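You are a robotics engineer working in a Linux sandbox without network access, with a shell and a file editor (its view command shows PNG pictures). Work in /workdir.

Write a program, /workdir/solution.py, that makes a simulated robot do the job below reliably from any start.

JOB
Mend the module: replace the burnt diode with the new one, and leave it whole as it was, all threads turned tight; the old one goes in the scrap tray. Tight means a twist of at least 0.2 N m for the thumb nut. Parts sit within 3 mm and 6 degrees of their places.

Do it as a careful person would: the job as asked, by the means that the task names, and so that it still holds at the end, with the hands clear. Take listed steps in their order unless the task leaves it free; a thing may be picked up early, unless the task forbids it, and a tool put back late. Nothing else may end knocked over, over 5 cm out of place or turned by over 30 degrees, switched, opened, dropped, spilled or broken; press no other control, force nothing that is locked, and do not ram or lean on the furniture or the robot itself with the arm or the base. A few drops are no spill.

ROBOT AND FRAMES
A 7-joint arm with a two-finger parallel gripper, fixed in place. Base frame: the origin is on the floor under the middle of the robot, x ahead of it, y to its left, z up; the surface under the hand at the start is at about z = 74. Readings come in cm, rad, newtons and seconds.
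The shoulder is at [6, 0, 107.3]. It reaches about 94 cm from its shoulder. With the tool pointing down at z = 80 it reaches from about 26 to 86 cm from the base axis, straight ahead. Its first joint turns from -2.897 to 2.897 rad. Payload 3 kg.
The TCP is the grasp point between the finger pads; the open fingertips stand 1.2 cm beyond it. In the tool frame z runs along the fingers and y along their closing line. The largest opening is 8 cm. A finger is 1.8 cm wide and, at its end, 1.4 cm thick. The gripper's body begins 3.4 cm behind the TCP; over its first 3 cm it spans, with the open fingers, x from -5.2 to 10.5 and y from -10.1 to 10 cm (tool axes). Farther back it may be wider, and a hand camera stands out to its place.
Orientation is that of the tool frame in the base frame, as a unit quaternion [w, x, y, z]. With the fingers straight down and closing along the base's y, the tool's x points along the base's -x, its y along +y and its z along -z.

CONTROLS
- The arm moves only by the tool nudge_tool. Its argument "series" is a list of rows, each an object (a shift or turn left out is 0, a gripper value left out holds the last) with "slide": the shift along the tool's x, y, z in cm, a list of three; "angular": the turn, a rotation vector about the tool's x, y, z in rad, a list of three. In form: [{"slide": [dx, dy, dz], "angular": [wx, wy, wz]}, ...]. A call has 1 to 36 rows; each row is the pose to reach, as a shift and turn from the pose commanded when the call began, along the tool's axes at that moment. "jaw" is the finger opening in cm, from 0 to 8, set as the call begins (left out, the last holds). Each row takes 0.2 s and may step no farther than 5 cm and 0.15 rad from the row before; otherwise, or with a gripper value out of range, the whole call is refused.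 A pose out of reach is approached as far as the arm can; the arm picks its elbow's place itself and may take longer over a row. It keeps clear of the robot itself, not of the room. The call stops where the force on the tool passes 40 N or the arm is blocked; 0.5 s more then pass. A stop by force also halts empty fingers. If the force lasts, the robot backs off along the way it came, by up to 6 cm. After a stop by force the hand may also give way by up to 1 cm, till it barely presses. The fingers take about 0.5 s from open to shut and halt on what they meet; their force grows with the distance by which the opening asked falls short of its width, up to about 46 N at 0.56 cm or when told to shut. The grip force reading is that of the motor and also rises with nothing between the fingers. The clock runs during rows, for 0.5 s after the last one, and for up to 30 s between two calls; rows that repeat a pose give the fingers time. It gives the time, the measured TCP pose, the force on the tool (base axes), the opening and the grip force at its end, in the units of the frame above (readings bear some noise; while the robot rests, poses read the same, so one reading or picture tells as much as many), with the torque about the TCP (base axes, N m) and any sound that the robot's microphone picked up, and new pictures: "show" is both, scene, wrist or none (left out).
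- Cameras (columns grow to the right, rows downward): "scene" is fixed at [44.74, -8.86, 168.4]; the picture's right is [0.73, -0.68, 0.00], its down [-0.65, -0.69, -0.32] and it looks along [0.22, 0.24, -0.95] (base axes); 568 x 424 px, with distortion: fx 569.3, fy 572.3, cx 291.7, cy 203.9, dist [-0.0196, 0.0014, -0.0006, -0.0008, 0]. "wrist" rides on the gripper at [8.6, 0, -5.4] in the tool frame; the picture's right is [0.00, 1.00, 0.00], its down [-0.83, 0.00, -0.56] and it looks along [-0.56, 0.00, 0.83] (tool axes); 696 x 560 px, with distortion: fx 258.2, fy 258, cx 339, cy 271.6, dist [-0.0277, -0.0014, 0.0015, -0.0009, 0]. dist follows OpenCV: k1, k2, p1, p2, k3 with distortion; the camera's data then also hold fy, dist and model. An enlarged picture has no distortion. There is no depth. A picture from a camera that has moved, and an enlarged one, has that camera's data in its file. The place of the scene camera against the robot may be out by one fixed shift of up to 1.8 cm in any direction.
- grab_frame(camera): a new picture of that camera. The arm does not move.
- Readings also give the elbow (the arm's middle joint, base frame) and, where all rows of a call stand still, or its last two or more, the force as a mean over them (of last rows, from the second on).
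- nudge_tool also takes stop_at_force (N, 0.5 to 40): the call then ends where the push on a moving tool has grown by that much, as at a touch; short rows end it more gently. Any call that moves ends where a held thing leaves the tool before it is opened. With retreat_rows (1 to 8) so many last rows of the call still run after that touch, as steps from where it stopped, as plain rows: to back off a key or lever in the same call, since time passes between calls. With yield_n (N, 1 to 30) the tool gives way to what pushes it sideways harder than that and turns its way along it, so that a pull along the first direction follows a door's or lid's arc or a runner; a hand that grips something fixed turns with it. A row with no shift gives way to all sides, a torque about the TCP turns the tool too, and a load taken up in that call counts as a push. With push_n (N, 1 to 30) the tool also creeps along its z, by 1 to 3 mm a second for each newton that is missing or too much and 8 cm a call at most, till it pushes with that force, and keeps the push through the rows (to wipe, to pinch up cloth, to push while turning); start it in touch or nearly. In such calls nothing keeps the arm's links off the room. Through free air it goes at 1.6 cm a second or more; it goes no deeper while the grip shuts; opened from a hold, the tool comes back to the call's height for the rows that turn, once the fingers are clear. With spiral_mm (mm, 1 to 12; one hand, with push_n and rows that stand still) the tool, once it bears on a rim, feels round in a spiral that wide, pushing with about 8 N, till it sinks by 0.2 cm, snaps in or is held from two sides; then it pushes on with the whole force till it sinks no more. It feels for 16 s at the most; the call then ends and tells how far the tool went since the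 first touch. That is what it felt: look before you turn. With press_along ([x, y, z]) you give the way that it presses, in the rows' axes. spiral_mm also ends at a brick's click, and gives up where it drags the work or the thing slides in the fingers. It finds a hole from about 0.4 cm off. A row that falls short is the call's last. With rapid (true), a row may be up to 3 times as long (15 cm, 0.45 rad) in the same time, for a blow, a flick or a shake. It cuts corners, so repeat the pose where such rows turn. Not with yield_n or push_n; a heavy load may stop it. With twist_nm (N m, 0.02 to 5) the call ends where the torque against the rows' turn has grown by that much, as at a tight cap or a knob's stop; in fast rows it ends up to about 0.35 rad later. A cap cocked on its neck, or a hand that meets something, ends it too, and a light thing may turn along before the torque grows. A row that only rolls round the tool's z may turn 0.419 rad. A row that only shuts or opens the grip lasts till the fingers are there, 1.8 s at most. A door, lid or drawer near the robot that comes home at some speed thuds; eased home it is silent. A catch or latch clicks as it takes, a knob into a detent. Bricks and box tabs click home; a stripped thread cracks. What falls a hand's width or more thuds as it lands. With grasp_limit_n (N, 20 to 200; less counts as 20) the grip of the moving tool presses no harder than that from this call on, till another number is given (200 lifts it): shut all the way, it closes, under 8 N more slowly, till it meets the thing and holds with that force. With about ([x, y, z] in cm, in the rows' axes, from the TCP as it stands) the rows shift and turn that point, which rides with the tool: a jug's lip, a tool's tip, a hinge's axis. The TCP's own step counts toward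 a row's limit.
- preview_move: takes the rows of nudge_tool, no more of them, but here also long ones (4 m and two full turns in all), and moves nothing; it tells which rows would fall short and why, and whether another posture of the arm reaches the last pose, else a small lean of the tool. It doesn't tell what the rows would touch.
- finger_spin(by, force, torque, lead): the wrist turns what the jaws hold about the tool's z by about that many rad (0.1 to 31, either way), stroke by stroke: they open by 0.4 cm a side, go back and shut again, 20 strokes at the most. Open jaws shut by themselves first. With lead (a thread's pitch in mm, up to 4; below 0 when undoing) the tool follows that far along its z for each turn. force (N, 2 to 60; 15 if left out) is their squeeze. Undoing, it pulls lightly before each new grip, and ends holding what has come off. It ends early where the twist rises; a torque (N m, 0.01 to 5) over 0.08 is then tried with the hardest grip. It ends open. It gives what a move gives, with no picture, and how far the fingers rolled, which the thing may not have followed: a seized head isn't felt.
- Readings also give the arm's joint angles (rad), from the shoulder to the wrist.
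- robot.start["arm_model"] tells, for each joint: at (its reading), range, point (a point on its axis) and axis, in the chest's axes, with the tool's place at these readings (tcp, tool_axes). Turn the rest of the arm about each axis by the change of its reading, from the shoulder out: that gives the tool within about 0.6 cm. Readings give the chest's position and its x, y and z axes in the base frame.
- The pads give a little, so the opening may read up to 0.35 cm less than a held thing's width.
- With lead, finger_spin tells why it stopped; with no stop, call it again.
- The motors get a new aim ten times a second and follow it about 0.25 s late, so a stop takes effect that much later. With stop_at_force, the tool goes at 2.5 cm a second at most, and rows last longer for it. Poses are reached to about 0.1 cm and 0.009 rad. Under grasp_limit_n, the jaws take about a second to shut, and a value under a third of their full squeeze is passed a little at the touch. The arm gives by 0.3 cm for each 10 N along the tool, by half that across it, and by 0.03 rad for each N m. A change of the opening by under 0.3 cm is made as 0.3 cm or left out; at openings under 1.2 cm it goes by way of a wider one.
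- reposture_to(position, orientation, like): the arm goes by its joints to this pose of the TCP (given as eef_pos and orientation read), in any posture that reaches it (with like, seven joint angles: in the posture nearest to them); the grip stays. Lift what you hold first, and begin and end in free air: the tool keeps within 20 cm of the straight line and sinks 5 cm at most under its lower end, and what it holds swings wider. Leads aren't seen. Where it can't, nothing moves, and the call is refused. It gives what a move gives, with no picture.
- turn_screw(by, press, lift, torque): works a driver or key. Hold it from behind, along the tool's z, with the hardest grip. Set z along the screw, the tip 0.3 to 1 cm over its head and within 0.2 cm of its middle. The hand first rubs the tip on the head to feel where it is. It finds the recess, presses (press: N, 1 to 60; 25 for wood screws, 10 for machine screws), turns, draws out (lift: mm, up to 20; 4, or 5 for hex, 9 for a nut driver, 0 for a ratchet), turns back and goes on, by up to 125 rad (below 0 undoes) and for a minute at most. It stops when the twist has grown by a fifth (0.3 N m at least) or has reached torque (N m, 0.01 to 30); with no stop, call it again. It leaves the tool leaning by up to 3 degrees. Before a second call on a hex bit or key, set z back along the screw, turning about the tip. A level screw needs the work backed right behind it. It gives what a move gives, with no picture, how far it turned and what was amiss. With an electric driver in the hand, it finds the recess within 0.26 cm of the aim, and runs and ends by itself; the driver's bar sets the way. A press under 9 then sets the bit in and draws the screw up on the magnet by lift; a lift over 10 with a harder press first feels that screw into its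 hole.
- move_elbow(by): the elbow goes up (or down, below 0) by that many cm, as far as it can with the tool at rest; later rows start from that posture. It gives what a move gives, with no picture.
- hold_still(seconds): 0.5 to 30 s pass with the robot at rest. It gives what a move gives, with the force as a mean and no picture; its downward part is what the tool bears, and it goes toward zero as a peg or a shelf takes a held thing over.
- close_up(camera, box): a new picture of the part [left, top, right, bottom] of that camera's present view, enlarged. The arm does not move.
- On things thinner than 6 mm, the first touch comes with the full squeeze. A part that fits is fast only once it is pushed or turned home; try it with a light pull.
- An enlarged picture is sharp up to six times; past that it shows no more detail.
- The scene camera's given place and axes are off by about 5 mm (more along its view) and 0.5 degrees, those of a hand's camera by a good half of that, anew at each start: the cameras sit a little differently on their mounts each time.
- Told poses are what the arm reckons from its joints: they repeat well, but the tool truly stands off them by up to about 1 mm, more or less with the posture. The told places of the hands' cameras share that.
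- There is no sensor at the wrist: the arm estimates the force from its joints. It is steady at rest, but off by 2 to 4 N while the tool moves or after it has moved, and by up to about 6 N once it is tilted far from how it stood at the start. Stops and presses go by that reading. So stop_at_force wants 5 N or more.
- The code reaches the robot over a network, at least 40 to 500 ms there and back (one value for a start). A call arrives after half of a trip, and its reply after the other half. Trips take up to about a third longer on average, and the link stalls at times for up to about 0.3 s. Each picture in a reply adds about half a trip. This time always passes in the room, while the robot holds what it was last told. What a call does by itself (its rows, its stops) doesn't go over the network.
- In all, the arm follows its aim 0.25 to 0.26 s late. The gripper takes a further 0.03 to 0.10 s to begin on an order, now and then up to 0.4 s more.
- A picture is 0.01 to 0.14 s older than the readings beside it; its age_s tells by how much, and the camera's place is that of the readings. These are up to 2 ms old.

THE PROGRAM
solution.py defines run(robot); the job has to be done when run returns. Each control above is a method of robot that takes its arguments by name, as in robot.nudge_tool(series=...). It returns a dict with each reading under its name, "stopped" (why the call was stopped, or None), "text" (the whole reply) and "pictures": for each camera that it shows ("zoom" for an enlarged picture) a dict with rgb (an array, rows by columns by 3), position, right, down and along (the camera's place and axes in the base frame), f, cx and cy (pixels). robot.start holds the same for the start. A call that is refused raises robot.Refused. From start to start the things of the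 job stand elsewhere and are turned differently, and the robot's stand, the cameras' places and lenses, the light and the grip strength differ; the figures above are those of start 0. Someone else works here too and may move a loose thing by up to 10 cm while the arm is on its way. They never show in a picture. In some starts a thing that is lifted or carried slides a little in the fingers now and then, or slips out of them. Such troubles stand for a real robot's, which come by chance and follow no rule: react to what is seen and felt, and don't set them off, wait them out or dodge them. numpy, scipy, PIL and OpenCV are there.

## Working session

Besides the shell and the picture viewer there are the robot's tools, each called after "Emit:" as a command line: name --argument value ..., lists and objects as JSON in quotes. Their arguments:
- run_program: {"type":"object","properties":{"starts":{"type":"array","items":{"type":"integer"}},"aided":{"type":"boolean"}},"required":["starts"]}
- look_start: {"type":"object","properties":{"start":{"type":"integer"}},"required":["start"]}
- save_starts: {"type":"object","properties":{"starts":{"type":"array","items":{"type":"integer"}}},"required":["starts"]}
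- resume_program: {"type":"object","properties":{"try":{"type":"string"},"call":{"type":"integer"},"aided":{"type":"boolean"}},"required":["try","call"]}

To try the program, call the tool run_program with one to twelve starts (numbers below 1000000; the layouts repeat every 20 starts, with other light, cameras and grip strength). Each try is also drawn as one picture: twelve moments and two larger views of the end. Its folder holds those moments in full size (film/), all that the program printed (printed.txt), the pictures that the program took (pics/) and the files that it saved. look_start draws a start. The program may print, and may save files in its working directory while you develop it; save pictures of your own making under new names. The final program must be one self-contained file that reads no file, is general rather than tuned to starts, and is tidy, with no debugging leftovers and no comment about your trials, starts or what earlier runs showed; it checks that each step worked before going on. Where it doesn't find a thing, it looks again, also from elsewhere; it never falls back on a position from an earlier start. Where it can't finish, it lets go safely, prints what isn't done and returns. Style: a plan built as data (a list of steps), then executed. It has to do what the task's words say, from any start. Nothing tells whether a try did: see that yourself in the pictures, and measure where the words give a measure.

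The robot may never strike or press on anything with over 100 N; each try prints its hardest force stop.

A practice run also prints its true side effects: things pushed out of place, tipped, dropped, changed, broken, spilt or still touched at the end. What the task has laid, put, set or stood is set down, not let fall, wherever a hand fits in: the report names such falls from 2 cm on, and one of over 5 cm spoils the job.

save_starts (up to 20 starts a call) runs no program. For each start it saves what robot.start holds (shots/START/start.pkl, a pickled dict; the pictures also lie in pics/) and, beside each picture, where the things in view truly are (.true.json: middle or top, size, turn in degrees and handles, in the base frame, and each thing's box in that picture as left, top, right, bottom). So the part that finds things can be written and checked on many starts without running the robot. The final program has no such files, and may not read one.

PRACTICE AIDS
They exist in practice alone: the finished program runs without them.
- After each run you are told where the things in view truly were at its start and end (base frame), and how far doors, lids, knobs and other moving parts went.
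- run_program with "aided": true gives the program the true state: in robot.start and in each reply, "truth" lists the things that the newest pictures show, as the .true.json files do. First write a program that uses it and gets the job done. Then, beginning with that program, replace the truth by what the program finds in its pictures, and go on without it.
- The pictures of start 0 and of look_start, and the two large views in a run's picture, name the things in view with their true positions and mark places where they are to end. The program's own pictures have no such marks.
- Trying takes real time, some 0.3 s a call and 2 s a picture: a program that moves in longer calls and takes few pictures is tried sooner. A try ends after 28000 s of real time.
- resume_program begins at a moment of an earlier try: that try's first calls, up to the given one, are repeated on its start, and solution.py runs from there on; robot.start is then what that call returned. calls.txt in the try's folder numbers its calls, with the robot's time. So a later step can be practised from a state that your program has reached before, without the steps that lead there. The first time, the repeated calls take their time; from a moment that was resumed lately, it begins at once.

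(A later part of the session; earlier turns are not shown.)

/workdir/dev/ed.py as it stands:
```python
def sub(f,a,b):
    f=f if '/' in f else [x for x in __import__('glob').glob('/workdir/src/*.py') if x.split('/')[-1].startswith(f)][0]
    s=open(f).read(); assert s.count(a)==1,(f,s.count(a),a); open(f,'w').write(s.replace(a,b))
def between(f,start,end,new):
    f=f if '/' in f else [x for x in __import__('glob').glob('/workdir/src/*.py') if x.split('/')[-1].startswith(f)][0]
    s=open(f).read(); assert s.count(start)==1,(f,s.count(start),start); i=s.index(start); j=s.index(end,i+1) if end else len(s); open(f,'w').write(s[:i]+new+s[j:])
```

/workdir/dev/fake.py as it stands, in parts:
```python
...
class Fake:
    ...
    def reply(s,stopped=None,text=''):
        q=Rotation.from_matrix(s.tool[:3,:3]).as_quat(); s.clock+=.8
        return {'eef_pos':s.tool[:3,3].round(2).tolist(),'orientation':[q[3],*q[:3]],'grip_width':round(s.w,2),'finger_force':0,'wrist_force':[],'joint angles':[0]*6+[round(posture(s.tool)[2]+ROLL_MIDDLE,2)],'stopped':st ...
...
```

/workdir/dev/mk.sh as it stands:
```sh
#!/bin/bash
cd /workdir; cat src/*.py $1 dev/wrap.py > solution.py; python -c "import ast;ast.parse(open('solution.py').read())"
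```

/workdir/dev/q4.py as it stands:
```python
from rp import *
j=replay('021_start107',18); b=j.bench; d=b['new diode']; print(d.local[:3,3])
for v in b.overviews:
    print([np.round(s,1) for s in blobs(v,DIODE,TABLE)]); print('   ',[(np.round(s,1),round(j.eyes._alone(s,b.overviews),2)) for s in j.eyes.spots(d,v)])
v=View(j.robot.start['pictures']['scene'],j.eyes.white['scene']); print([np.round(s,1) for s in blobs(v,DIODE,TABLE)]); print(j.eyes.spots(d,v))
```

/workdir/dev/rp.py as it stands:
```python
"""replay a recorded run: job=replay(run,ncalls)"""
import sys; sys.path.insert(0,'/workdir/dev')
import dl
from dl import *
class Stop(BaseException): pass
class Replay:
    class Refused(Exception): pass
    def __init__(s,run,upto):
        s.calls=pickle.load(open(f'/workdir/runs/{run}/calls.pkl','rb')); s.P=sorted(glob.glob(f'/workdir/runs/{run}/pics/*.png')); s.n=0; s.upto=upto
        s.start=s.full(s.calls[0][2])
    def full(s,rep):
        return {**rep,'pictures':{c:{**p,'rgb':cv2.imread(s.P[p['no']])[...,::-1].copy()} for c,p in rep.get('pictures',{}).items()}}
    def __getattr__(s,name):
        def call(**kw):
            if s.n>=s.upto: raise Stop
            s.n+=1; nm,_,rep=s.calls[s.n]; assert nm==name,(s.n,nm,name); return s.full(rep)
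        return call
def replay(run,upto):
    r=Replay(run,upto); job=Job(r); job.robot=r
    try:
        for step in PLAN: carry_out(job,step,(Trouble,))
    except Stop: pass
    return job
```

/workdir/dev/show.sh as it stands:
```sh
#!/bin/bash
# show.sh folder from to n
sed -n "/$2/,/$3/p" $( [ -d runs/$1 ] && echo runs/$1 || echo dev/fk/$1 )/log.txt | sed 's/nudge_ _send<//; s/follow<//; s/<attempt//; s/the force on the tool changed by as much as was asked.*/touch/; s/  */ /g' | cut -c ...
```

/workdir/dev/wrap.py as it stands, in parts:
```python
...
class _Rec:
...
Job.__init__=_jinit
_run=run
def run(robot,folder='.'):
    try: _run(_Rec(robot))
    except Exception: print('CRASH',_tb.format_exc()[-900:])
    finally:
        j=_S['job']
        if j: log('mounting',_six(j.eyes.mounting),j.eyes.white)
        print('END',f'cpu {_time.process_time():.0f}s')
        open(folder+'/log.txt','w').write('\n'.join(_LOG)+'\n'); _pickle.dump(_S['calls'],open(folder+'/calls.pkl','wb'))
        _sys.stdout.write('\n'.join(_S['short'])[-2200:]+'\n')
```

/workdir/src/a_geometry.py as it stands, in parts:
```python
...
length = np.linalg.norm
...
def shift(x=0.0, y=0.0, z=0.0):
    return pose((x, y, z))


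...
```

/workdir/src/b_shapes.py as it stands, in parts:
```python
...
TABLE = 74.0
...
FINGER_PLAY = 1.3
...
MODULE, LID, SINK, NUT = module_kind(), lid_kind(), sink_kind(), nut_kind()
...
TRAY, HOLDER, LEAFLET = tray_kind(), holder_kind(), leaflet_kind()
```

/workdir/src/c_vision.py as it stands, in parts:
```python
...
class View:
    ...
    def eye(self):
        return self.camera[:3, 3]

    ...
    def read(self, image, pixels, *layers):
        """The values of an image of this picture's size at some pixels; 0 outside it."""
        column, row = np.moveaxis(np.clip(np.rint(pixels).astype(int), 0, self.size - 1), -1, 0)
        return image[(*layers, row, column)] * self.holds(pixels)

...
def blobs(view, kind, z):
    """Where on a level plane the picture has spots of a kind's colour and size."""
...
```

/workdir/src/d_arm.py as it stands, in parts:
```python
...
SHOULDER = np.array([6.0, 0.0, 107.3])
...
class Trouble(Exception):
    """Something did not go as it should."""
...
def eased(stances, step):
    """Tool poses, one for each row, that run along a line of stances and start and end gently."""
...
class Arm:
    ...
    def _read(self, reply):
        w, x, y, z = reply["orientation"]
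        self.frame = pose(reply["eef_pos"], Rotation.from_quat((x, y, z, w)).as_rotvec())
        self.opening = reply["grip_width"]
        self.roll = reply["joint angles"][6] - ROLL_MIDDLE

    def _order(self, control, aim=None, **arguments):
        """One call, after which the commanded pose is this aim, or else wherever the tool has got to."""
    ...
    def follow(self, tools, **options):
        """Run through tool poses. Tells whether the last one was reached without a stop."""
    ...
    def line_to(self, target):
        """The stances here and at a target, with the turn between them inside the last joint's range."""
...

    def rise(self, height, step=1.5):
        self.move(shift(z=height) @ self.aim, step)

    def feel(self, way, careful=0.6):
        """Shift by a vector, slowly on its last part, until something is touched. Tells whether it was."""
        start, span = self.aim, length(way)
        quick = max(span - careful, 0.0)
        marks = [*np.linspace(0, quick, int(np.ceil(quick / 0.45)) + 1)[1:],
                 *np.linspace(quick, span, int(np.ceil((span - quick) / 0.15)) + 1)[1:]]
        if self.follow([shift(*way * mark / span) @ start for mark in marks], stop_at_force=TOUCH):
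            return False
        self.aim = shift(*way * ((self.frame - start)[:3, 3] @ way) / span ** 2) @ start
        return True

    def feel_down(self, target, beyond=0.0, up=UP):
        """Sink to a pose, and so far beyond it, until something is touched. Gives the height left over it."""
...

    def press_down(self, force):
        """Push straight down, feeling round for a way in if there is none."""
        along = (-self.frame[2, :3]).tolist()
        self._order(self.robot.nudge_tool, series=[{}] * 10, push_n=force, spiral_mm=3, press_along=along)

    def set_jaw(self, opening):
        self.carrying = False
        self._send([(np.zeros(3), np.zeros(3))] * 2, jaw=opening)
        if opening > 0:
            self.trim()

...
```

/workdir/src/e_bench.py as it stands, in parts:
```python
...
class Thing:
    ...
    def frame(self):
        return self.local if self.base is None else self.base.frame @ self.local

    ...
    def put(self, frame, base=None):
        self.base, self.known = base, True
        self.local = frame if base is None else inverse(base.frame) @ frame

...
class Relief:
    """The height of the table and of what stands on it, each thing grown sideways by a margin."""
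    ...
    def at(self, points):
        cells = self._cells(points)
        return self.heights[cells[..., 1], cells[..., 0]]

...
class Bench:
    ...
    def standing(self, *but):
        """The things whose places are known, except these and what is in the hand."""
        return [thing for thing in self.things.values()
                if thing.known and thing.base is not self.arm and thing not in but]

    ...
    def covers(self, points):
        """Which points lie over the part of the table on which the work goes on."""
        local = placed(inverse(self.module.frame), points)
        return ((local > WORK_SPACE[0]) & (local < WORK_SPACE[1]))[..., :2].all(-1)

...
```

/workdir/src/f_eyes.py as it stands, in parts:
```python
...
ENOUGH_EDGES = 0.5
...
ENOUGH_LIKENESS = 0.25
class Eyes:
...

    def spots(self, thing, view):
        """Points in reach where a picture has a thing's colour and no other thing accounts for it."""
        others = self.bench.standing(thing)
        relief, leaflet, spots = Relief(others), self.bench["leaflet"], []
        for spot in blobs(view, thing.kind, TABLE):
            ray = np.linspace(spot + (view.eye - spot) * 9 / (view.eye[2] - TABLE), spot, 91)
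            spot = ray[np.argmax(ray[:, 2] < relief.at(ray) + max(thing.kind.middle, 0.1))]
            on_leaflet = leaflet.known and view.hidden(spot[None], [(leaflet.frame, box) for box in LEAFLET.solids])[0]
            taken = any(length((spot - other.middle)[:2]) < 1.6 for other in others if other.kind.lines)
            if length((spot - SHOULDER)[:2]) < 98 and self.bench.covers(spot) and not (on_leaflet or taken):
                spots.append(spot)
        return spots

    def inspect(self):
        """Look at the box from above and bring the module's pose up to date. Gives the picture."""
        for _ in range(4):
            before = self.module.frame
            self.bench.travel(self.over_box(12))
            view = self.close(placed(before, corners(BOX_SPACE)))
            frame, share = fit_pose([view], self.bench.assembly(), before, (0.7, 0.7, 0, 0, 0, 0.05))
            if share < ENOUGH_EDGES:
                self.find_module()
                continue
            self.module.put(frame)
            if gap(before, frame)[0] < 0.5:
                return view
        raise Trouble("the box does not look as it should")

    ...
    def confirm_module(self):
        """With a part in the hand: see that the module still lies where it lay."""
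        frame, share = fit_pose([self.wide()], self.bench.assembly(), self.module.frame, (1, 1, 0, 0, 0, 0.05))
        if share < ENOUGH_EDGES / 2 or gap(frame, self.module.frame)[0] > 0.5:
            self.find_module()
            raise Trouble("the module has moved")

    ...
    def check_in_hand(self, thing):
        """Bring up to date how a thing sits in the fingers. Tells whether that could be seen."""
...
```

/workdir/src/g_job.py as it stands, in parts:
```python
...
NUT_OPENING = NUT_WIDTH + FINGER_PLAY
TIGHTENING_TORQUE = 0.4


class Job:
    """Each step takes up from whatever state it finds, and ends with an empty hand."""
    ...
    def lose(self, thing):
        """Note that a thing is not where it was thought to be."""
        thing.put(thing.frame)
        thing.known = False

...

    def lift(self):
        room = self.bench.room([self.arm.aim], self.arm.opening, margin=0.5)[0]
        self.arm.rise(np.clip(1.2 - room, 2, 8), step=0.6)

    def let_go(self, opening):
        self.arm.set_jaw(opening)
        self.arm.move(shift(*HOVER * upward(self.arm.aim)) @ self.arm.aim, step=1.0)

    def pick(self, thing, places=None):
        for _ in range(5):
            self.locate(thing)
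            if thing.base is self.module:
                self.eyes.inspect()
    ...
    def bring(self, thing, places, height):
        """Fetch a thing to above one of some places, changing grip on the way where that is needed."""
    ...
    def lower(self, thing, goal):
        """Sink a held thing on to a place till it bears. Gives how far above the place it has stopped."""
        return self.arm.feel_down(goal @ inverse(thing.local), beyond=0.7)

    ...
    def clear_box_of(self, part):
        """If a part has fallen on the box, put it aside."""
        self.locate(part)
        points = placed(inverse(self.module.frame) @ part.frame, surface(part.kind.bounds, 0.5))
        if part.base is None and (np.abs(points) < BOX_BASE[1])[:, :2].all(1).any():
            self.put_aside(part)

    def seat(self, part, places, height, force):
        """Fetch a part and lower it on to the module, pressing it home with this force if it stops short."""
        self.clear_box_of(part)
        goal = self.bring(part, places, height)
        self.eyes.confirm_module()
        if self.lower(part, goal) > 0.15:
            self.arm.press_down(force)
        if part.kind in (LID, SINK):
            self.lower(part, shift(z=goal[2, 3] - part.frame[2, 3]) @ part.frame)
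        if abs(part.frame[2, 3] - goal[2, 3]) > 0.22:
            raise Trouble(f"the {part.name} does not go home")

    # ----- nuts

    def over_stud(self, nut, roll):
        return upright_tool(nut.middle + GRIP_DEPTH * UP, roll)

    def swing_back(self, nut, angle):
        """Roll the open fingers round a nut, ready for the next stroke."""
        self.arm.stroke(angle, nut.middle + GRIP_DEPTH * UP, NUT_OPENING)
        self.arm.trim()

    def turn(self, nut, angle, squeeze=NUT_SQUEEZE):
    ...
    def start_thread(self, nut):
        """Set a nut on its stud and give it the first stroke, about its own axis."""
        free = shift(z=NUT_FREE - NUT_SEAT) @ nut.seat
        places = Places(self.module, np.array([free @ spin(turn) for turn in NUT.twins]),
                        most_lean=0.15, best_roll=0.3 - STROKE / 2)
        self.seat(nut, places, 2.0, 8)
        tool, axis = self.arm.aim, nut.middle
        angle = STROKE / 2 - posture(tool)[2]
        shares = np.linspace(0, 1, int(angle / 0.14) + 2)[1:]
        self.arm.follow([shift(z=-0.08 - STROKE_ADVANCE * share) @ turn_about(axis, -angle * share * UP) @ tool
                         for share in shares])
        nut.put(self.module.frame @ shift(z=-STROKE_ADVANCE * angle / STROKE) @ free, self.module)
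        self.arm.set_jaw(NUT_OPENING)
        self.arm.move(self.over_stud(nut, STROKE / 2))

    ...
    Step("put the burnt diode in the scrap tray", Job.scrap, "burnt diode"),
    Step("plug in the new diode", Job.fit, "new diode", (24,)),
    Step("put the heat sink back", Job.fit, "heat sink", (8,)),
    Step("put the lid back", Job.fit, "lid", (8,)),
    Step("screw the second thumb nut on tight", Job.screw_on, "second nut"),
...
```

```bash
cd /workdir/dev; cat ed.py; cat > p1.py <<'E'
from ed import *
sub('d','''        self.opening = reply["grip_width"]
''','''        self.opening = reply["grip_width"]
        self.load = -reply["wrist_force"][2]
''')
between('d','    def rise(self','    def feel(self','')
between('d','    def press_down','    def set_jaw','''    def press_down(self, force, **options):
        """Push straight down, whichever way the tool leans."""
        along = (-self.frame[2, :3]).tolist()
        self._order(self.robot.nudge_tool, series=[{}] * 10, push_n=force, press_along=along, **options)

''')
between('g','    def lift(self)','    def let_go','''    def lift(self):
        """Raise what is held clear of its surroundings, unless the module comes up with it."""
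        thing, start = self.bench.held, self.arm.aim
        room = self.bench.room([start], self.arm.opening, margin=0.5)[0]
        self.arm.follow(eased(self.arm.line_to(shift(z=np.clip(1.2 - room, 2, 8)) @ start), step=0.6))
        if self.arm.halted or self.arm.load > HEAVIEST_LOAD:
            self.arm.feel_down(start)
            self.lose(thing)
            self.let_go(min(self.arm.opening + FINGER_PLAY, 8))
            raise Trouble(f"the {thing.name} is stuck")

''')
between('g','    def seat(self','    # ----- nuts','''    def seat(self, part, places, height, force):
        """Fetch a part and lower it on to the module. If it stops short, push it, then feel round and press it home."""
        self.clear_box_of(part)
        goal = self.bring(part, places, height)
        self.eyes.confirm_module()

        def left():
            return part.frame[2, 3] - goal[2, 3]

        self.lower(part, goal)
        if left() > 0.15:
            self.arm.press_down(LIGHT_PUSH)
        if left() > 0.15:
            self.arm.press_down(force, spiral_mm=3)
        if part.kind in (LID, SINK):
            self.lower(part, shift(z=-left()) @ part.frame)
        if abs(left()) > 0.22:
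            self.eyes.check_in_hand(part)
        if abs(left()) > 0.22:
            raise Trouble(f"the {part.name} does not go home")

''')
sub('g','''TIGHTENING_TORQUE = 0.4
''','''TIGHTENING_TORQUE = 0.4
LIGHT_PUSH, FIRM_PUSH = 8, 24
HEAVIEST_LOAD = 7.5                             # N; more than any part weighs, less than the module
''')
sub('g','''        self.seat(nut, places, 2.0, 8)
        tool, axis = self.arm.aim, nut.middle
''','''        self.seat(nut, places, 2.0, LIGHT_PUSH)
        self.module.put(shift(*(nut.frame - self.module.frame @ free)[:2, 3]) @ self.module.frame)
        tool, axis = self.arm.aim, nut.middle
''')
sub('g','"new diode", (24,))','"new diode", (FIRM_PUSH,))')
sub('g','"heat sink", (8,))','"heat sink", (LIGHT_PUSH,))')
sub('g','"lid", (8,))','"lid", (LIGHT_PUSH,))')
between('f','    def spots(self','    def inspect(self','''    def spots(self, thing, view):
        """Points in reach where a picture has a thing's colour and no other thing accounts for it."""
        others = self.bench.standing(thing)
        relief, spots = Relief(others), []
        for foot in blobs(view, thing.kind, TABLE):
            ray = np.linspace(foot + (view.eye - foot) * 9 / (view.eye[2] - TABLE), foot, 91)
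            spot = ray[np.argmax(ray[:, 2] < relief.at(ray) + max(thing.kind.middle, 0.1))]
            taken = any(length((spot - other.middle)[:2]) < 1.6 for other in others if other.kind.lines)
            if self.bench.covers(spot) and not (taken or self.bench.under_leaflet(ray[ray[:, 2] < relief.at(ray) + 0.1]).any()):
                spots.append(spot)
        return spots

''')
E
grep -n "rise(" ../src/*.py; grep -n "covers" ../src/*.py
```

```text
def sub(f,a,b):
    f=f if '/' in f else [x for x in __import__('glob').glob('/workdir/src/*.py') if x.split('/')[-1].startswith(f)][0]
    s=open(f).read(); assert s.count(a)==1,(f,s.count(a),a); open(f,'w').write(s.replace(a,b))
def between(f,start,end,new):
    f=f if '/' in f else [x for x in __import__('glob').glob('/workdir/src/*.py') if x.split('/')[-1].startswith(f)][0]
    s=open(f).read(); assert s.count(start)==1,(f,s.count(start),start); i=s.index(start); j=s.index(end,i+1) if end else len(s); open(f,'w').write(s[:i]+new+s[j:])
../src/d_arm.py:152:    def rise(self, height, step=1.5):
../src/g_job.py:49:        self.arm.rise(np.clip(1.2 - room, 2, 8), step=0.6)
../src/e_bench.py:166:    def covers(self, points):
../src/e_bench.py:199:        fine = reachable(tools, spare=1.0) & (np.abs(posture(tools)[2]) < 2.2) & self.covers(tools[:, :3, 3])
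../src/f_eyes.py:159:            if length((spot - SHOULDER)[:2]) < 98 and self.bench.covers(spot) and not (on_leaflet or taken):
```

```bash
cd /workdir/dev; export OMP_NUM_THREADS=1 OPENBLAS_NUM_THREADS=1; python - <<'E'
s=open('p1.py').read()
i=s.index("between('f','    def spots")
s=s[:i]+'''between('f','    def spots(self','    def inspect(self',\'\'\'    def spots(self, thing, view):
        """Points in reach where a picture has a thing's colour and no other thing accounts for it."""
        others = self.bench.standing(thing)
        relief, spots = Relief(others), []
        for foot in blobs(view, thing.kind, TABLE):
            ray = np.linspace(view.eye, foot, 1000)
            spot = ray[np.argmax(ray[:, 2] < relief.at(ray) + max(thing.kind.middle, 0.1))]
            if not any(length((spot - other.middle)[:2]) < 1.6 for other in others if other.kind.lines):
                spots.append(spot)
        spots = np.reshape(spots, (-1, 3))
        return list(spots[self.bench.open_ground(spots)])

\'\'\')
sub('e',\'\'\'    def room(self, tools, opening, margin):\'\'\',\'\'\'    def open_ground(self, points):
        """Which points lie where a loose thing is worth looking for: about in reach, and not on the leaflet."""
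        leaflet = Relief(thing for thing in self.standing() if thing.kind is LEAFLET)
        return self.covers(points) & (length(points[:, :2] - SHOULDER[:2], axis=1) < 98) & (leaflet.at(points) == TABLE)

    def room(self, tools, opening, margin):\'\'\')
sub('f',"& (places[:, 2] < TABLE + 9)][","& self.bench.open_ground(places[:, :3])][")
sub('f',"if share < ENOUGH_EDGES or score < ENOUGH_LIKENESS:","if share < ENOUGH_EDGES or share + score < ENOUGH_PROOF:")
sub('f',"ENOUGH_LIKENESS = 0.25\\n","ENOUGH_LIKENESS = 0.25\\nENOUGH_PROOF = 1.0                              # edges and likeness together\\n")
sub('/workdir/dev/fake.py',"'wrist_force':[]","'wrist_force':[0,0,0]")
'''
open('p1.py','w').write(s)
E
python p1.py; cd ..; python dev/q4.py | tail -12; cd dev; python s4.py 30 | grep -vc True;  python s4.py 30 | grep -v "True d0.[012]"
```

```text
[78.152 51.244 74.   ]
[array([50.1, 19.8, 74. ]), array([81.4, 32.6, 74. ]), array([ 38.1, -16.5,  74. ]), array([ 38.4, -33. ,  74. ])]
    [(array([50.9, 20.6, 76.6]), np.float32(-1.5)), (array([ 39.7, -13.1,  76. ]), np.float32(0.99)), (array([ 39.9, -28.3,  76. ]), np.float32(0.99))]
[array([65.2, 41.5, 74. ]), array([82.3, 33.8, 74. ])]
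    [(array([64.2, 39.6, 76. ]), np.float32(0.87))]
[array([80.7, 36.2, 74. ]), array([65.6, 40.7, 74. ]), array([98.2, 57.8, 74. ]), array([-4.4, 25.8, 74. ]), array([79.4, 54.6, 74. ])]
    [(array([65.3, 36.1, 78. ]), np.float32(-0.5)), (array([78.2, 51.2, 76. ]), np.float32(1.72))]
[array([65.8, 40.1, 74. ]), array([37.9, 33.1, 74. ]), array([ 38.8, -21.1,  74. ]), array([ 43.1, -59.2,  74. ])]
    [(array([66.1, 38.7, 76. ]), np.float32(0.23)), (array([40.4, 32.2, 76. ]), np.float32(1.12)), (array([ 41.1, -17.8,  76. ]), np.float32(1.24))]
[array([102. ,  65.2,  74. ]), array([105.9,  45.3,  74. ]), array([107.3,  31.9,  74. ]), array([108.4,  22. ,  74. ]), array([108.8,  18.6,  74. ]), array([110.2,   5.5,  74. ]), array([109.8,   8.6,  74. ]), array([111.2,  -4.6,  74. ]), array([100.4,  27.4,  74. ]), array([97.4, 37.3, 74. ]), array([99.6, 25.6, 74. ]), array([99.9, 23.4, 74. ]), array([101.3,  12.9,  74. ]), array([103.3,   1.5,  74. ]), array([103.1,  -0.6,  74. ]), array([89.3, 40.2, 74. ]), array([79.8, 52.8, 74. ]), array([64.8, 41.7, 74. ]), array([47.4, 27.2, 74. ])]
[array([78.986, 52.047, 75.973]), array([63.837, 40.667, 77.551]), array([47.172, 26.933, 75.973])]
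0
020_13 heat  0.61:0.4 0.58:0.6 0.54:0.2 0.53:1.2 -> True d2.11 t15.0 sh 0.55 lk 0.55 grip w1.2 o2.5 lean 0.26 y-0.26 c2.9 4+3s
```

```bash
cd /workdir; python - <<'E'
s=open('dev/wrap.py').read()
s=s.replace('''_run=run
''','''class _Again:
    """recorded replies up to a call, then the live robot"""
    def __init__(s,r,run,upto):
        import glob
        s.r=r; s.Refused=r.Refused; s.calls=_pickle.load(open(f'/workdir/runs/{run}/calls.pkl','rb')); s.P=sorted(glob.glob(f'/workdir/runs/{run}/pics/*.png')); s.n=0; s.upto=upto
        s.start=s.full(s.calls[0][2])
    def full(s,rep):
        return {**rep,'pictures':{c:{**p,'rgb':cv2.imread(s.P[p['no']])[...,::-1].copy()} for c,p in rep.get('pictures',{}).items()}}
    def __getattr__(s,name):
        def call(**kw):
            if s.n>=s.upto: return getattr(s.r,name)(**kw)
            s.n+=1; nm,_,rep=s.calls[s.n]; assert nm==name,(s.n,nm,name); return s.full(rep)
        return call
_run=run
''')
s=s.replace("    try: _run(_Rec(robot))","    if robot.start.get('clock',0)>2: robot=_Again(robot,*eval(open('/workdir/dev/resume.txt').read()))\n    try: _run(_Rec(robot))")
open('dev/wrap.py','w').write(s)
E
echo "'021_start102',227" > dev/resume.txt; dev/mk.sh; sed -n '226,230p' runs/021_start102/calls.txt | cut -c1-150; dev/show.sh 021_start102 "plug in" "put the heat" 100 160 | grep -E "feel|press"
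```

```text
226 504.2 s nudge_tool
227 505.5 s nudge_tool
228 522.7 s nudge_tool
229 524.8 s nudge_tool
230 524.8 s close_up
[ 375.5 #152] feel 13 {'stop_at_force': 6.0} [17.49 71.78 76.81] F [-1.3, -0.7, 0.7] w 2.49 0.0 q7 -0.899
[ 387.4 #159] feel 21 {'stop_at_force': 6.0} [36.67 55.25 78.8 ] F [-0.6, 0.1, 0.6] w 1.1 40.2 q7 -0.958 stopped in row 13: touch
[ 388.8 #160] feel 10 {'stop_at_force': 6.0} [36.64 55.28 78.62] F [-0.8, 0.0, 3.0] w 1.1 39.7 q7 -0.956 stopped in row 4: touch
[ 390.2 #161] feel 10 {'stop_at_force': 6.0} [36.63 55.27 78.49] F [-0.2, 0.9, 0.7] w 1.1 40.1 q7 -0.955 stopped in row 4: touch
[ 399.6 #162] nudge_ press_down<seat<fit 10 {'push_n': 24, 'spiral_mm': 3, 'press_along': [0.019688996984297918, -0.00010192233518069218, 0.9998061477154409]} [
```

Emit:
run_program --starts '[102,107,108,109,110,111,112,113,114,115]' --aided true

```text
start 102: the program ran to its end; ended at 720 s after 302 calls; force stops 0; side effects: none; picture: runs/022_start102/film.png
truly, at the start (base frame, cm): upturned module middle [36.6, 55.3, 77.1], turned -49.0 degrees; diode box lid middle [36.6, 55.3, 77.8], turned -49.0 degrees; diode middle [17.4, 71.7, 75.3], turned -33.0 degrees; thumb nut middle [33.3, 59.0, 80.1], turned -49.0 degrees; thumb nut middle [39.9, 51.5, 80.1], turned -49.0 degrees; scrap tray top [57.3, 40.0, 74.4], turned -45.0 degrees
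truly, at the end (base frame, cm): upturned module middle [36.6, 55.6, 77.1], turned -50.0 degrees; diode box lid middle [36.6, 55.7, 77.8], turned -50.0 degrees; thumb nut middle [33.3, 59.4, 80.1], turned 119.0 degrees; thumb nut middle [39.8, 51.8, 80.1], turned 119.0 degrees; burnt diode middle [58.8, 39.6, 75.0], turned -92.0 degrees; scrap tray top [57.3, 40.1, 74.4], turned -45.0 degrees; scrap tray middle [57.3, 40.1, 75.4], turned -45.0 degrees; diode holder middle [23.3, 76.8, 74.8], turned -45.0 degrees
716s screw the first thumb nut on: The module is mended.
720s screw the first thumb nut on: END cpu 20s

start 107: the program ran to its end; ended at 1278 s after 582 calls; force stops 1, the hardest at 40 N; side effects: none; picture: runs/022_start107/film.png
truly, at the start (base frame, cm): upturned module middle [61.2, 19.4, 77.1], turned -92.0 degrees; diode box lid middle [61.2, 19.4, 77.8], turned -92.0 degrees; diode middle [78.2, 51.6, 75.3], turned -159.0 degrees; thumb nut middle [61.3, 24.4, 80.1], turned -92.0 degrees; thumb nut middle [61.0, 14.4, 80.1], turned -92.0 degrees; scrap tray top [63.8, -7.2, 74.4], turned -90.0 degrees
truly, at the end (base frame, cm): upturned module middle [60.8, 19.9, 77.1], turned -92.0 degrees; diode box lid middle [60.8, 19.9, 77.8], turned -92.0 degrees; thumb nut middle [61.0, 24.9, 80.1], turned 62.0 degrees; thumb nut middle [60.6, 14.9, 80.1], turned 88.0 degrees; burnt diode middle [62.5, -6.1, 75.0], turned -136.0 degrees; scrap tray top [63.8, -7.2, 74.4], turned -90.0 degrees; scrap tray middle [63.8, -7.2, 75.4], turned -90.0 degrees; diode holder middle [65.8, 42.8, 74.8], turned -90.0 degrees; leaflet middle [88.2, 18.0, 87.3], turned -84.0 degrees
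363s plug in the new diode:   trouble: the arm was held up on its way
402s plug in the new diode:   trouble: the new diode does not go home
670s plug in the new diode:   trouble: no grip on the new diode suits its place
1275s screw the first thumb nut on: The module is mended.
1278s screw the first thumb nut on: END cpu 134s

start 108: the program ran to its end; ended at 729 s after 306 calls; force stops 0; side effects: none; picture: runs/022_start108/film.png
truly, at the start (base frame, cm): upturned module middle [31.2, 49.5, 77.1], turned -52.0 degrees; diode box lid middle [31.2, 49.5, 77.8], turned -52.0 degrees; diode middle [37.6, 68.7, 75.3], turned 134.0 degrees; thumb nut middle [28.1, 53.4, 80.1], turned -52.0 degrees; thumb nut middle [34.3, 45.5, 80.1], turned -52.0 degrees; scrap tray top [53.7, 36.5, 74.4], turned -45.0 degrees; scrap tray middle [53.7, 36.5, 75.4], turned -45.0 degrees
truly, at the end (base frame, cm): upturned module middle [30.8, 49.7, 77.1], turned -53.0 degrees; diode box lid middle [30.9, 49.7, 77.8], turned -53.0 degrees; thumb nut middle [27.8, 53.7, 80.1], turned 84.0 degrees; thumb nut middle [33.8, 45.7, 80.1], turned 114.0 degrees; burnt diode middle [52.4, 36.6, 75.0], turned -90.0 degrees; scrap tray top [53.7, 36.5, 74.4], turned -45.0 degrees; scrap tray middle [53.7, 36.5, 75.4], turned -45.0 degrees; diode holder middle [19.8, 73.3, 74.8], turned -45.0 degrees
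726s screw the first thumb nut on: The module is mended.
729s screw the first thumb nut on: END cpu 20s

start 109: the program ran to its end; ended at 1047 s after 392 calls; force stops 0; side effects: none; picture: runs/022_start109/film.png
truly, at the start (base frame, cm): upturned module middle [41.7, 47.3, 77.1], turned -41.0 degrees; diode box lid middle [41.7, 47.3, 77.8], turned -41.0 degrees; diode middle [26.1, 61.3, 75.3], turned -100.0 degrees; thumb nut middle [37.9, 50.6, 80.1], turned -41.0 degrees; thumb nut middle [45.5, 44.0, 80.1], turned -41.0 degrees; scrap tray top [64.3, 33.0, 74.4], turned -45.0 degrees; diode holder middle [30.4, 69.7, 74.8], turned -45.0 degrees
truly, at the end (base frame, cm): upturned module middle [41.7, 47.4, 77.1], turned -41.0 degrees; diode box lid middle [41.7, 47.3, 77.8], turned -41.0 degrees; thumb nut middle [37.9, 50.6, 80.1], turned 130.0 degrees; thumb nut middle [45.5, 44.1, 80.1], turned 63.0 degrees; burnt diode middle [63.0, 32.9, 75.0], turned -89.0 degrees; scrap tray top [64.4, 33.0, 74.4], turned -45.0 degrees; scrap tray middle [64.4, 33.0, 75.4], turned -45.0 degrees; diode holder middle [30.4, 69.7, 74.8], turned -45.0 degrees
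422s plug in the new diode:   trouble: it slipped out of the fingers
1043s screw the first thumb nut on: The module is mended.
1047s screw the first thumb nut on: END cpu 58s

start 110: the program ran to its end; ended at 774 s after 307 calls; force stops 0; side effects: none; picture: runs/022_start110/film.png
truly, at the start (base frame, cm): upturned module middle [68.3, 18.3, 77.1], turned -88.0 degrees; diode box lid middle [68.3, 18.3, 77.8], turned -88.0 degrees; diode middle [78.5, 46.9, 75.3], turned -4.0 degrees; thumb nut middle [68.1, 23.3, 80.1], turned -88.0 degrees; thumb nut middle [68.5, 13.3, 80.1], turned -88.0 degrees; scrap tray top [68.8, -7.2, 74.4], turned -90.0 degrees
truly, at the end (base frame, cm): upturned module middle [68.1, 18.6, 77.1], turned -88.0 degrees; diode box lid middle [68.2, 18.6, 77.8], turned -87.0 degrees; thumb nut middle [67.9, 23.6, 80.1], turned 78.0 degrees; thumb nut middle [68.3, 13.6, 80.1], turned 91.0 degrees; burnt diode middle [67.4, -6.2, 75.0], turned -134.0 degrees; scrap tray top [68.8, -7.2, 74.4], turned -90.0 degrees; scrap tray middle [68.8, -7.2, 75.4], turned -90.0 degrees; diode holder middle [70.8, 42.8, 74.8], turned -90.0 degrees
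770s screw the first thumb nut on: The module is mended.
774s screw the first thumb nut on: END cpu 19s

start 111: the program ran to its end; ended at 757 s after 300 calls; force stops 0; side effects: none; picture: runs/022_start111/film.png
truly, at the start (base frame, cm): upturned module middle [22.9, 55.3, 77.1], turned -47.0 degrees; diode box lid middle [22.9, 55.3, 77.8], turned -47.0 degrees; diode middle [6.3, 67.4, 75.3], turned 141.0 degrees; thumb nut middle [19.5, 58.9, 80.1], turned -47.0 degrees; thumb nut middle [26.3, 51.6, 80.1], turned -47.0 degrees; scrap tray top [43.1, 40.0, 74.4], turned -45.0 degrees; scrap tray middle [43.1, 40.0, 75.4], turned -45.0 degrees
truly, at the end (base frame, cm): upturned module middle [22.8, 54.9, 77.1], turned -47.0 degrees; diode box lid middle [22.8, 54.9, 77.8], turned -48.0 degrees; thumb nut middle [19.4, 58.6, 80.1], turned -98.0 degrees; thumb nut middle [26.2, 51.2, 80.1], turned 95.0 degrees; burnt diode middle [41.4, 39.8, 75.0], turned -90.0 degrees; scrap tray top [43.2, 40.1, 74.4], turned -45.0 degrees; scrap tray middle [43.2, 40.1, 75.4], turned -45.0 degrees; diode holder middle [9.2, 76.8, 74.8], turned -45.0 degrees; leaflet middle [43.4, 76.6, 87.3], turned -51.0 degrees
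753s screw the first thumb nut on: The module is mended.
757s screw the first thumb nut on: END cpu 21s

start 112: the program ran to its end; ended at 757 s after 306 calls; force stops 0; side effects: none; picture: runs/022_start112/film.png
truly, at the start (base frame, cm): upturned module middle [62.0, 24.6, 77.1], turned -91.0 degrees; diode box lid middle [62.0, 24.6, 77.8], turned -91.0 degrees; diode middle [80.3, 40.9, 75.3], turned -144.0 degrees; thumb nut middle [62.1, 29.6, 80.1], turned -91.0 degrees; thumb nut middle [61.9, 19.6, 80.1], turned -91.0 degrees; scrap tray top [68.8, -2.2, 74.4], turned -90.0 degrees; scrap tray middle [68.8, -2.2, 75.4], turned -90.0 degrees
truly, at the end (base frame, cm): upturned module middle [62.1, 24.4, 77.1], turned -91.0 degrees; diode box lid middle [62.2, 24.4, 77.8], turned -90.0 degrees; thumb nut middle [62.1, 29.4, 80.1], turned 55.0 degrees; thumb nut middle [62.0, 19.4, 80.1], turned 62.0 degrees; burnt diode middle [67.7, -0.8, 75.0], turned -133.0 degrees; scrap tray top [68.9, -2.2, 74.4], turned -90.0 degrees; scrap tray middle [68.9, -2.2, 75.4], turned -90.0 degrees; diode holder middle [70.8, 47.8, 74.8], turned -90.0 degrees
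753s screw the first thumb nut on: The module is mended.
757s screw the first thumb nut on: END cpu 19s

start 113: the program ran to its end; ended at 765 s after 301 calls; force stops 0; side effects: none; picture: runs/022_start113/film.png
truly, at the start (base frame, cm): upturned module middle [35.4, 49.4, 77.1], turned -48.0 degrees; diode box lid middle [35.4, 49.4, 77.8], turned -48.0 degrees; diode middle [18.6, 74.7, 75.3], turned -13.0 degrees; thumb nut middle [32.0, 53.2, 80.1], turned -48.0 degrees; thumb nut middle [38.7, 45.7, 80.1], turned -48.0 degrees; scrap tray top [57.3, 33.0, 74.4], turned -45.0 degrees; diode holder middle [23.3, 69.7, 74.8], turned -45.0 degrees; leaflet middle [45.4, 75.2, 87.3], turned -44.0 degrees; scrap tray middle [57.3, 33.0, 75.4], turned -45.0 degrees
truly, at the end (base frame, cm): upturned module middle [35.4, 49.6, 77.1], turned -48.0 degrees; diode box lid middle [35.4, 49.7, 77.8], turned -48.0 degrees; thumb nut middle [32.1, 53.3, 80.1], turned 107.0 degrees; thumb nut middle [38.7, 45.9, 80.1], turned 111.0 degrees; burnt diode middle [59.3, 33.3, 75.0], turned -90.0 degrees; scrap tray top [57.4, 33.0, 74.4], turned -45.0 degrees; scrap tray middle [57.4, 33.0, 75.4], turned -45.0 degrees; diode holder middle [23.3, 69.7, 74.8], turned -45.0 degrees; leaflet middle [45.4, 75.2, 87.3], turned -44.0 degrees
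761s screw the first thumb nut on: The module is mended.
765s screw the first thumb nut on: END cpu 20s

start 114: the program ran to its end; ended at 945 s after 370 calls; force stops 1, the hardest at 40 N; side effects: jb holder was pushed out of place; picture: runs/022_start114/film.png
truly, at the start (base frame, cm): upturned module middle [30.8, 65.7, 77.1], turned -44.0 degrees; diode box lid middle [30.8, 65.7, 77.8], turned -44.0 degrees; diode middle [10.5, 75.9, 75.3], turned -71.0 degrees; thumb nut middle [27.2, 69.2, 80.1], turned -44.0 degrees; thumb nut middle [34.4, 62.3, 80.1], turned -44.0 degrees; scrap tray top [53.7, 50.6, 74.4], turned -45.0 degrees; scrap tray middle [53.7, 50.6, 75.4], turned -45.0 degrees; diode holder middle [19.8, 87.4, 74.8], turned -45.0 degrees
truly, at the end (base frame, cm): upturned module middle [22.6, 74.6, 77.1], turned -45.0 degrees; diode box lid middle [22.6, 74.7, 77.8], turned -45.0 degrees; thumb nut middle [19.1, 78.1, 80.1], turned 41.0 degrees; thumb nut middle [26.2, 71.0, 80.1], turned 121.0 degrees; burnt diode middle [52.6, 50.6, 75.0], turned -90.0 degrees; scrap tray top [53.8, 50.7, 74.4], turned -45.0 degrees; diode holder middle [13.6, 94.2, 74.8], turned -45.0 degrees; scrap tray middle [53.8, 50.7, 75.4], turned -45.0 degrees; leaflet middle [54.9, 80.7, 87.3], turned -53.0 degrees
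546s put the lid back:   trouble: the arm was held up on its way
555s put the lid back:   trouble: the arm was held up on its way
941s screw the first thumb nut on: The module is mended.
945s screw the first thumb nut on: END cpu 36s

start 115: the program ran to its end; ended at 699 s after 300 calls; force stops 0; side effects: none; picture: runs/022_start115/film.png
truly, at the start (base frame, cm): upturned module middle [36.7, 56.7, 77.1], turned -50.0 degrees; diode box lid middle [36.7, 56.7, 77.8], turned -50.0 degrees; diode middle [23.6, 81.6, 75.3], turned 30.0 degrees; thumb nut middle [33.5, 60.6, 80.1], turned -50.0 degrees; thumb nut middle [39.9, 52.9, 80.1], turned -50.0 degrees; scrap tray top [53.7, 36.5, 74.4], turned -45.0 degrees; scrap tray middle [53.7, 36.5, 75.4], turned -45.0 degrees
truly, at the end (base frame, cm): upturned module middle [36.5, 56.9, 77.1], turned -50.0 degrees; diode box lid middle [36.6, 57.0, 77.8], turned -50.0 degrees; thumb nut middle [33.3, 60.8, 80.1], turned 100.0 degrees; thumb nut middle [39.7, 53.1, 80.1], turned 115.0 degrees; burnt diode middle [52.3, 36.1, 75.0], turned -92.0 degrees; scrap tray top [53.8, 36.6, 74.4], turned -45.0 degrees; scrap tray middle [53.8, 36.6, 75.4], turned -45.0 degrees; diode holder middle [19.8, 73.3, 74.8], turned -45.0 degrees; leaflet middle [53.0, 80.2, 87.3], turned -51.0 degrees
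695s screw the first thumb nut on: The module is mended.
699s screw the first thumb nut on: END cpu 20s
```

```bash
cd /workdir; dev/show.sh 022_start114 "put the lid back" "screw the second" 42 215;  echo; dev/show.sh 022_start107 "plug in" "put the heat sink" 36 215
```

```text
[ 473.9 #191] >>>> put the lid back
[ 478.3 #192] travel 15 {'jaw': 8.0} [30.63 65.76 85.96] F [1.8, -0.1, -1.7] w 8.0 0.1 q7 -0.899
[ 478.3 #193] fit inspect<bring<seat pic [49] share 0.67 change [-0.02 -0.01 0. 0. 0. 0.05] 0.1s
[ 478.3 #193] put module inspect<bring<seat [ 30.66 65.74 74. 0. 0. -43.87] err [0.16 0.04 0.05] yaw 0.1 tilt 0
[ 482.7 #194] travel 15 {'jaw': 8} [41.09 42.45 80.81] F [0.4, 0.1, -3.2] w 8.0 0.0 q7 0.225
[ 482.7 #195] fit fit_simplest<_fit_loose<check pic [50] share 0.95 change [ 0.07 0.04 0. 0. 0. -0.23] 0.1s
[ 482.7 #195] put lid check<pick<bring [ 41.11 42.48 74. -0. -0. -134.15] err [ 0.11 -0.12 0. ] yaw -0.1 tilt 0
[ 484.5 #196] travel 2 {'jaw': np.float64(6.8999999999999995)} [41.08 42.46 80.8 ] F [1.1, 0.4, -3.5] w 6.91 0.0 q7 0.232
[ 485.7 #197] move 2 {} [41.08 42.46 80.8 ] F [1.2, 0.4, -3.5] w 6.91 0.1 q7 0.232
[ 489.1 #198] feel 13 {'stop_at_force': 6.0} [41.14 42.5 76.79] F [0.0, -0.4, -1.1] w 6.91 0.1 q7 0.258
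[ 490.4 #199] set_jaw<seize 2 {'jaw': 0} [41.13 42.5 76.79] F [0.9, -0.4, -1.5] w 5.54 44.9 q7 0.251
[ 490.4 #199] put lid seize<pick<bring hand [ 41.11 42.49 74. 0.15 0.29 -134.35] err [ 0.01 -0.02 -0. ] yaw -0.4 tilt 0
[ 492.4 #200] lift 6 {} [41.13 42.44 78.85] F [0.4, -0.9, -3.7] w 5.5 43.5 q7 0.239
[ 496.9 #201] travel 18 {} [30.68 65.76 83.98] F [4.4, -1.4, -1.4] w 5.5 43.7 q7 -0.887
[ 496.9 #202] fit fit_simplest<check_in_hand<hover pic [51] share 0.17 change [ 0.05 -0. 0.09 0. -1.72 -0.09] 0.0s
[ 496.9 #202] fit fit_simplest<check_in_hand<hover pic [51] share 0.21 change [ 0.26 0.01 0.08 -0. 6.27 0.03] 0.1s
[ 496.9 #202] fit fit_simplest<check_in_hand<hover pic [51] share 0.68 change [0.12 0.02 1.24 0. 4.42 0.22] 0.1s
[ 496.9 #202] put lid check_in_hand<hover<bring hand [ 30.89 65.54 79.95 -1.58 -4.2 -44.26] err [ 0.1 -0.08 0.05] yaw -0.3 tilt 5
[ 499.7 #203] travel 7 {} [30.69 65.81 85.13] F [0.8, -1.5, -0.9] w 5.5 43.4 q7 -0.935
[ 499.7 #204] fit fit_simplest<check_in_hand<hover pic [52] share 0.73 change [-0.04 0. 0.04 -0. 0.47 0.4 ] 0.0s
[ 499.7 #204] fit fit_simplest<check_in_hand<hover pic [52] share 0.72 change [-0.03 0.02 0.02 -0. 0.58 0.44] 0.0s
[ 499.7 #204] fit fit_simplest<check_in_hand<hover pic [52] share 0.71 change [-0.03 0.02 0.01 -0. 0.62 0.46] 0.1s
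[ 499.7 #204] put lid check_in_hand<hover<bring hand [ 30.66 65.81 81.05 -0.13 -0.64 -44.21] err [ 0.05 -0.08 -0.05] yaw -0.2 tilt 2
[ 499.7 #205] fit confirm_module<seat<fit pic [53] share 0.60 change [ 0.71 0.15 0. 0. 0. -1.35] 0.0s
[ 499.7 #207] colours _module_in<find_module<confirm_module [54] 0.37 [54.45 66.38 74. 0. 0. 26.53]
[ 499.7 #207] colours _module_in<find_module<confirm_module [54] 0.57 [ 23.1 72.56 74. 0. 0. -45.42]
[ 499.7 #207] colours _module_in<find_module<confirm_module [54] 0.57 [ 23.33 72.23 74. 0. 0. -44.62]
[ 499.7 #207] colours _module_in<find_module<confirm_module [54] 0.53 [ 24.83 71.26 74. 0. 0. -44.64]
[ 499.7 #207] put module _set_module<find_module<confirm_module [ 23.1 72.56 74. 0. 0. -45.42] err [ 0.5 -2.04 0.05] yaw -0.4 tilt 0
[ 505.9 #208] travel 16 {} [23.04 72.54 95.98] F [0.8, 0.7, -3.8] w 5.5 43.3 q7 0.665
[ 505.9 #209] colours find_module<confirm_module<seat [56] 0.41 [ 22.81 74.33 74. 0. 0. -46.08]
[ 513.2 #210] travel 30 {} [ 41.88 23.45 105.95] F [-0.2, 0.6, -2.6] w 5.5 42.4 q7 0.002
[ 513.2 #212] colours _module_in<find_module<confirm_module [57] 0.79 [ 21.83 73.76 74. 0. 0. -45.06]
[ 513.2 #212] colours _module_in<find_module<confirm_module [58] 0.55 [ 23.43 72.7 74. 0. 0. -33.56]
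[ 513.2 #212] put module _set_module<find_module<confirm_module [ 21.83 73.76 74. 0. 0. -45.06] err [-0.77 -0.84 0.05] yaw -0.1 tilt 0
[ 521.4 #213] travel 31 {} [21.87 73.8 96. ] F [1.5, -1.5, -2.4] w 5.5 42.2 q7 0.689
[ 521.4 #214] colours find_module<confirm_module<seat [59] 0.42 [ 22.78 74.14 74. 0. 0. -44.89]
[ 529.0 #215] travel 28 {} [-16.03 45.17 106.04] F [-0.3, -2.4, -1.7] w 5.5 42.1 q7 -0.014
[ 529.0 #217] colours _module_in<find_module<confirm_module [60] 0.79 [ 21.81 73.79 74. 0. 0. -45.17]
[ 529.0 #217] colours _module_in<find_module<confirm_module [61] 0.62 [ 21.74 74.23 74. 0. 0. -45.72]
[ 529.0 #217] colours _module_in<find_module<confirm_module [61] 0.34 [ 25.58 70.18 74. 0. 0. -46.02]
[ 529.0 #217] put module _set_module<find_module<confirm_module [ 21.81 73.79 74. 0. 0. -45.17] err [-0.79 -0.81 0.05] yaw -0.2 tilt 0

[ 335.5 #146] >>>> plug in the new diode
[ 340.6 #147] travel 12 {'jaw': 8.0} [60.86 19.71 85.95] F [0.1, -1.9, -0.3] w 8.0 0.0 q7 -1.031
[ 340.6 #148] fit inspect<bring<seat pic [37] share 0.82 change [-0.1 -0.02 0. 0. 0. 0.02] 0.1s
[ 340.6 #148] put module inspect<bring<seat [ 60.83 19.67 74. -0. -0. -91.78] err [-0.07 0.07 0.05] yaw 0.2 tilt 0
[ 347.0 #149] travel 27 {'jaw': np.float64(4.977891056404458)} [77.23 52.01 80.57] F [-4.5, -0.4, -2.6] w 4.99 0.1 q7 -2.135
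[ 347.0 #150] fit fit_simplest<_fit_loose<check pic [38] share 0.97 change [-0.08 0. 0. -0. -0. -0.52] 0.0s
[ 347.0 #150] fit fit_simplest<_fit_loose<check pic [38] share 1.00 change [-0.08 0.07 0. 1.61 -0. -0.66] 0.0s
[ 347.0 #150] put new diode check<pick<bring [ 78.09 51.65 74.03 -0.32 0.65 -158.95] err [-0.1 0.04 0.08] yaw 0.0 tilt 0
[ 349.2 #151] travel 6 {'jaw': np.float64(2.977891056404458)} [77.35 52.1 80.58] F [-3.7, -2.0, -1.6] w 3.0 0.0 q7 -2.154
[ 350.1 #152] move 2 {} [77.36 52.09 80.6 ] F [-3.7, -2.1, -1.5] w 3.0 0.0 q7 -2.154
[ 353.3 #153] feel 13 {'stop_at_force': 6.0} [77.46 51.69 76.65] F [-4.2, 0.0, -0.9] w 3.0 0.0 q7 -2.176
[ 354.5 #154] set_jaw<seize 2 {'jaw': 0} [77.46 51.69 76.67] F [-4.3, 0.0, -0.9] w 1.13 45.6 q7 -2.176
[ 354.5 #154] put new diode seize<pick<bring hand [ 78.11 51.66 74.03 1.93 -7.89 -158.69] err [-0.05 -0.02 -0.02] yaw 1.1 tilt 7
[ 356.6 #155] lift 8 {} [77.48 51.71 80.07] F [-2.8, -1.0, -3.0] w 1.13 45.5 q7 -2.138
[ 363.4 #156] travel 31 {} [53.84 43.44 79.73] F [-1.6, -2.9, 0.6] w 1.13 46.3 q7 -0.525 stopped in row 31: the arm was blocked; the commanded pose is now the measured one MISS [ 0.27 -0.04 0.08]
[ 363.4 #156] >>>> trouble: the arm was held up on its way
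[ 365.3 #157] lift 6 {} [53.92 43.42 81.73] F [-1.8, 0.5, 0.7] w 1.13 45.9 q7 -0.534
[ 365.3 #158] fit fit_simplest<check_in_hand<recover pic [39] share 0.79 change [ 0.02 0. 0.01 0. -0.25 0.07] 0.0s
[ 365.3 #158] fit fit_simplest<check_in_hand<recover pic [39] share 1.00 change [-0.15 0.06 0.12 0. 1.95 0.83] 0.0s
[ 365.3 #158] fit fit_simplest<check_in_hand<recover pic [39] share 1.00 change [-0.35 0.06 0.3 -0. 2.2 2.47] 0.0s
[ 365.3 #158] put new diode check_in_hand<recover hand [53.88 42.83 78.88 -1.7 0.41 88.36] err [-0.04 0.06 -0.17] yaw 0.4 tilt 1
[ 369.3 #159] travel 16 {} [60.78 19.75 86.03] F [0.1, -0.4, 0.1] w 1.13 45.7 q7 -1.1
[ 369.3 #160] fit inspect<recover pic [40] share 0.88 change [-0.01 0.04 0. 0. 0. 0.06] 0.1s
[ 369.3 #160] put module inspect<recover [ 60.82 19.71 74. -0. -0. -91.72] err [-0.08 0.11 0.05] yaw 0.3 tilt 0
[ 372.9 #161] travel 14 {} [44.25 31.77 79.94] F [-0.8, -1.9, 0.5] w 1.13 45.9 q7 -0.354
[ 372.9 #162] fit fit_simplest<check_in_hand<hover pic [41] share 1.00 change [-0.03 0.01 0.02 0. 0.05 0.07] 0.0s
[ 372.9 #162] fit fit_simplest<check_in_hand<hover pic [41] share 1.00 change [-0.04 0.01 0.03 0. 0.11 0.46] 0.0s
[ 372.9 #162] fit fit_simplest<check_in_hand<hover pic [41] share 1.00 change [ 0.02 0.03 -0.14 0. -11.75 0.97] 0.0s
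[ 372.9 #162] put new diode check_in_hand<hover<pivot hand [44.17 31.25 77.05 -0.17 0.09 88.17] err [-0.04 0.05 -0.2 ] yaw 0.2 tilt 2
[ 374.0 #163] move 2 {} [44.26 31.77 79.95] F [-0.7, -1.9, 0.7] w 1.13 46.0 q7 -0.354
[ 377.4 #164] feel 15 {'stop_at_force': 6.0} [44.27 31.79 76.71] F [-0.6, -2.5, 2.0] w 1.13 46.0 q7 -0.332 stopped in row 14: touch
[ 377.4 #164] put new diode pivot<bring<seat [44.16 31.21 74. 0. 0. 88.28] err [-0.04 0.01 -0.05] yaw 0.3 tilt 2
[ 378.6 #165] set_jaw<pivot 2 {'jaw': 1.65} [44.28 31.78 76.71] F [-0.5, -2.5, 0.9] w 1.64 0.0 q7 -0.332
[ 380.9 #166] move 9 {} [44.18 31.23 76.81] F [-1.7, -0.5, 0.5] w 1.64 0.0 q7 -0.567
[ 382.1 #167] set_jaw<seize 2 {'jaw': 0} [44.18 31.22 76.8 ] F [-1.8, -0.5, 0.5] w 1.09 46.3 q7 -0.567
[ 382.1 #167] put new diode seize<pivot<bring hand [44.19 31.22 74. -0.13 -0.25 88.22] err [-0.01 0.01 -0.05] yaw 0.2 tilt 1
```

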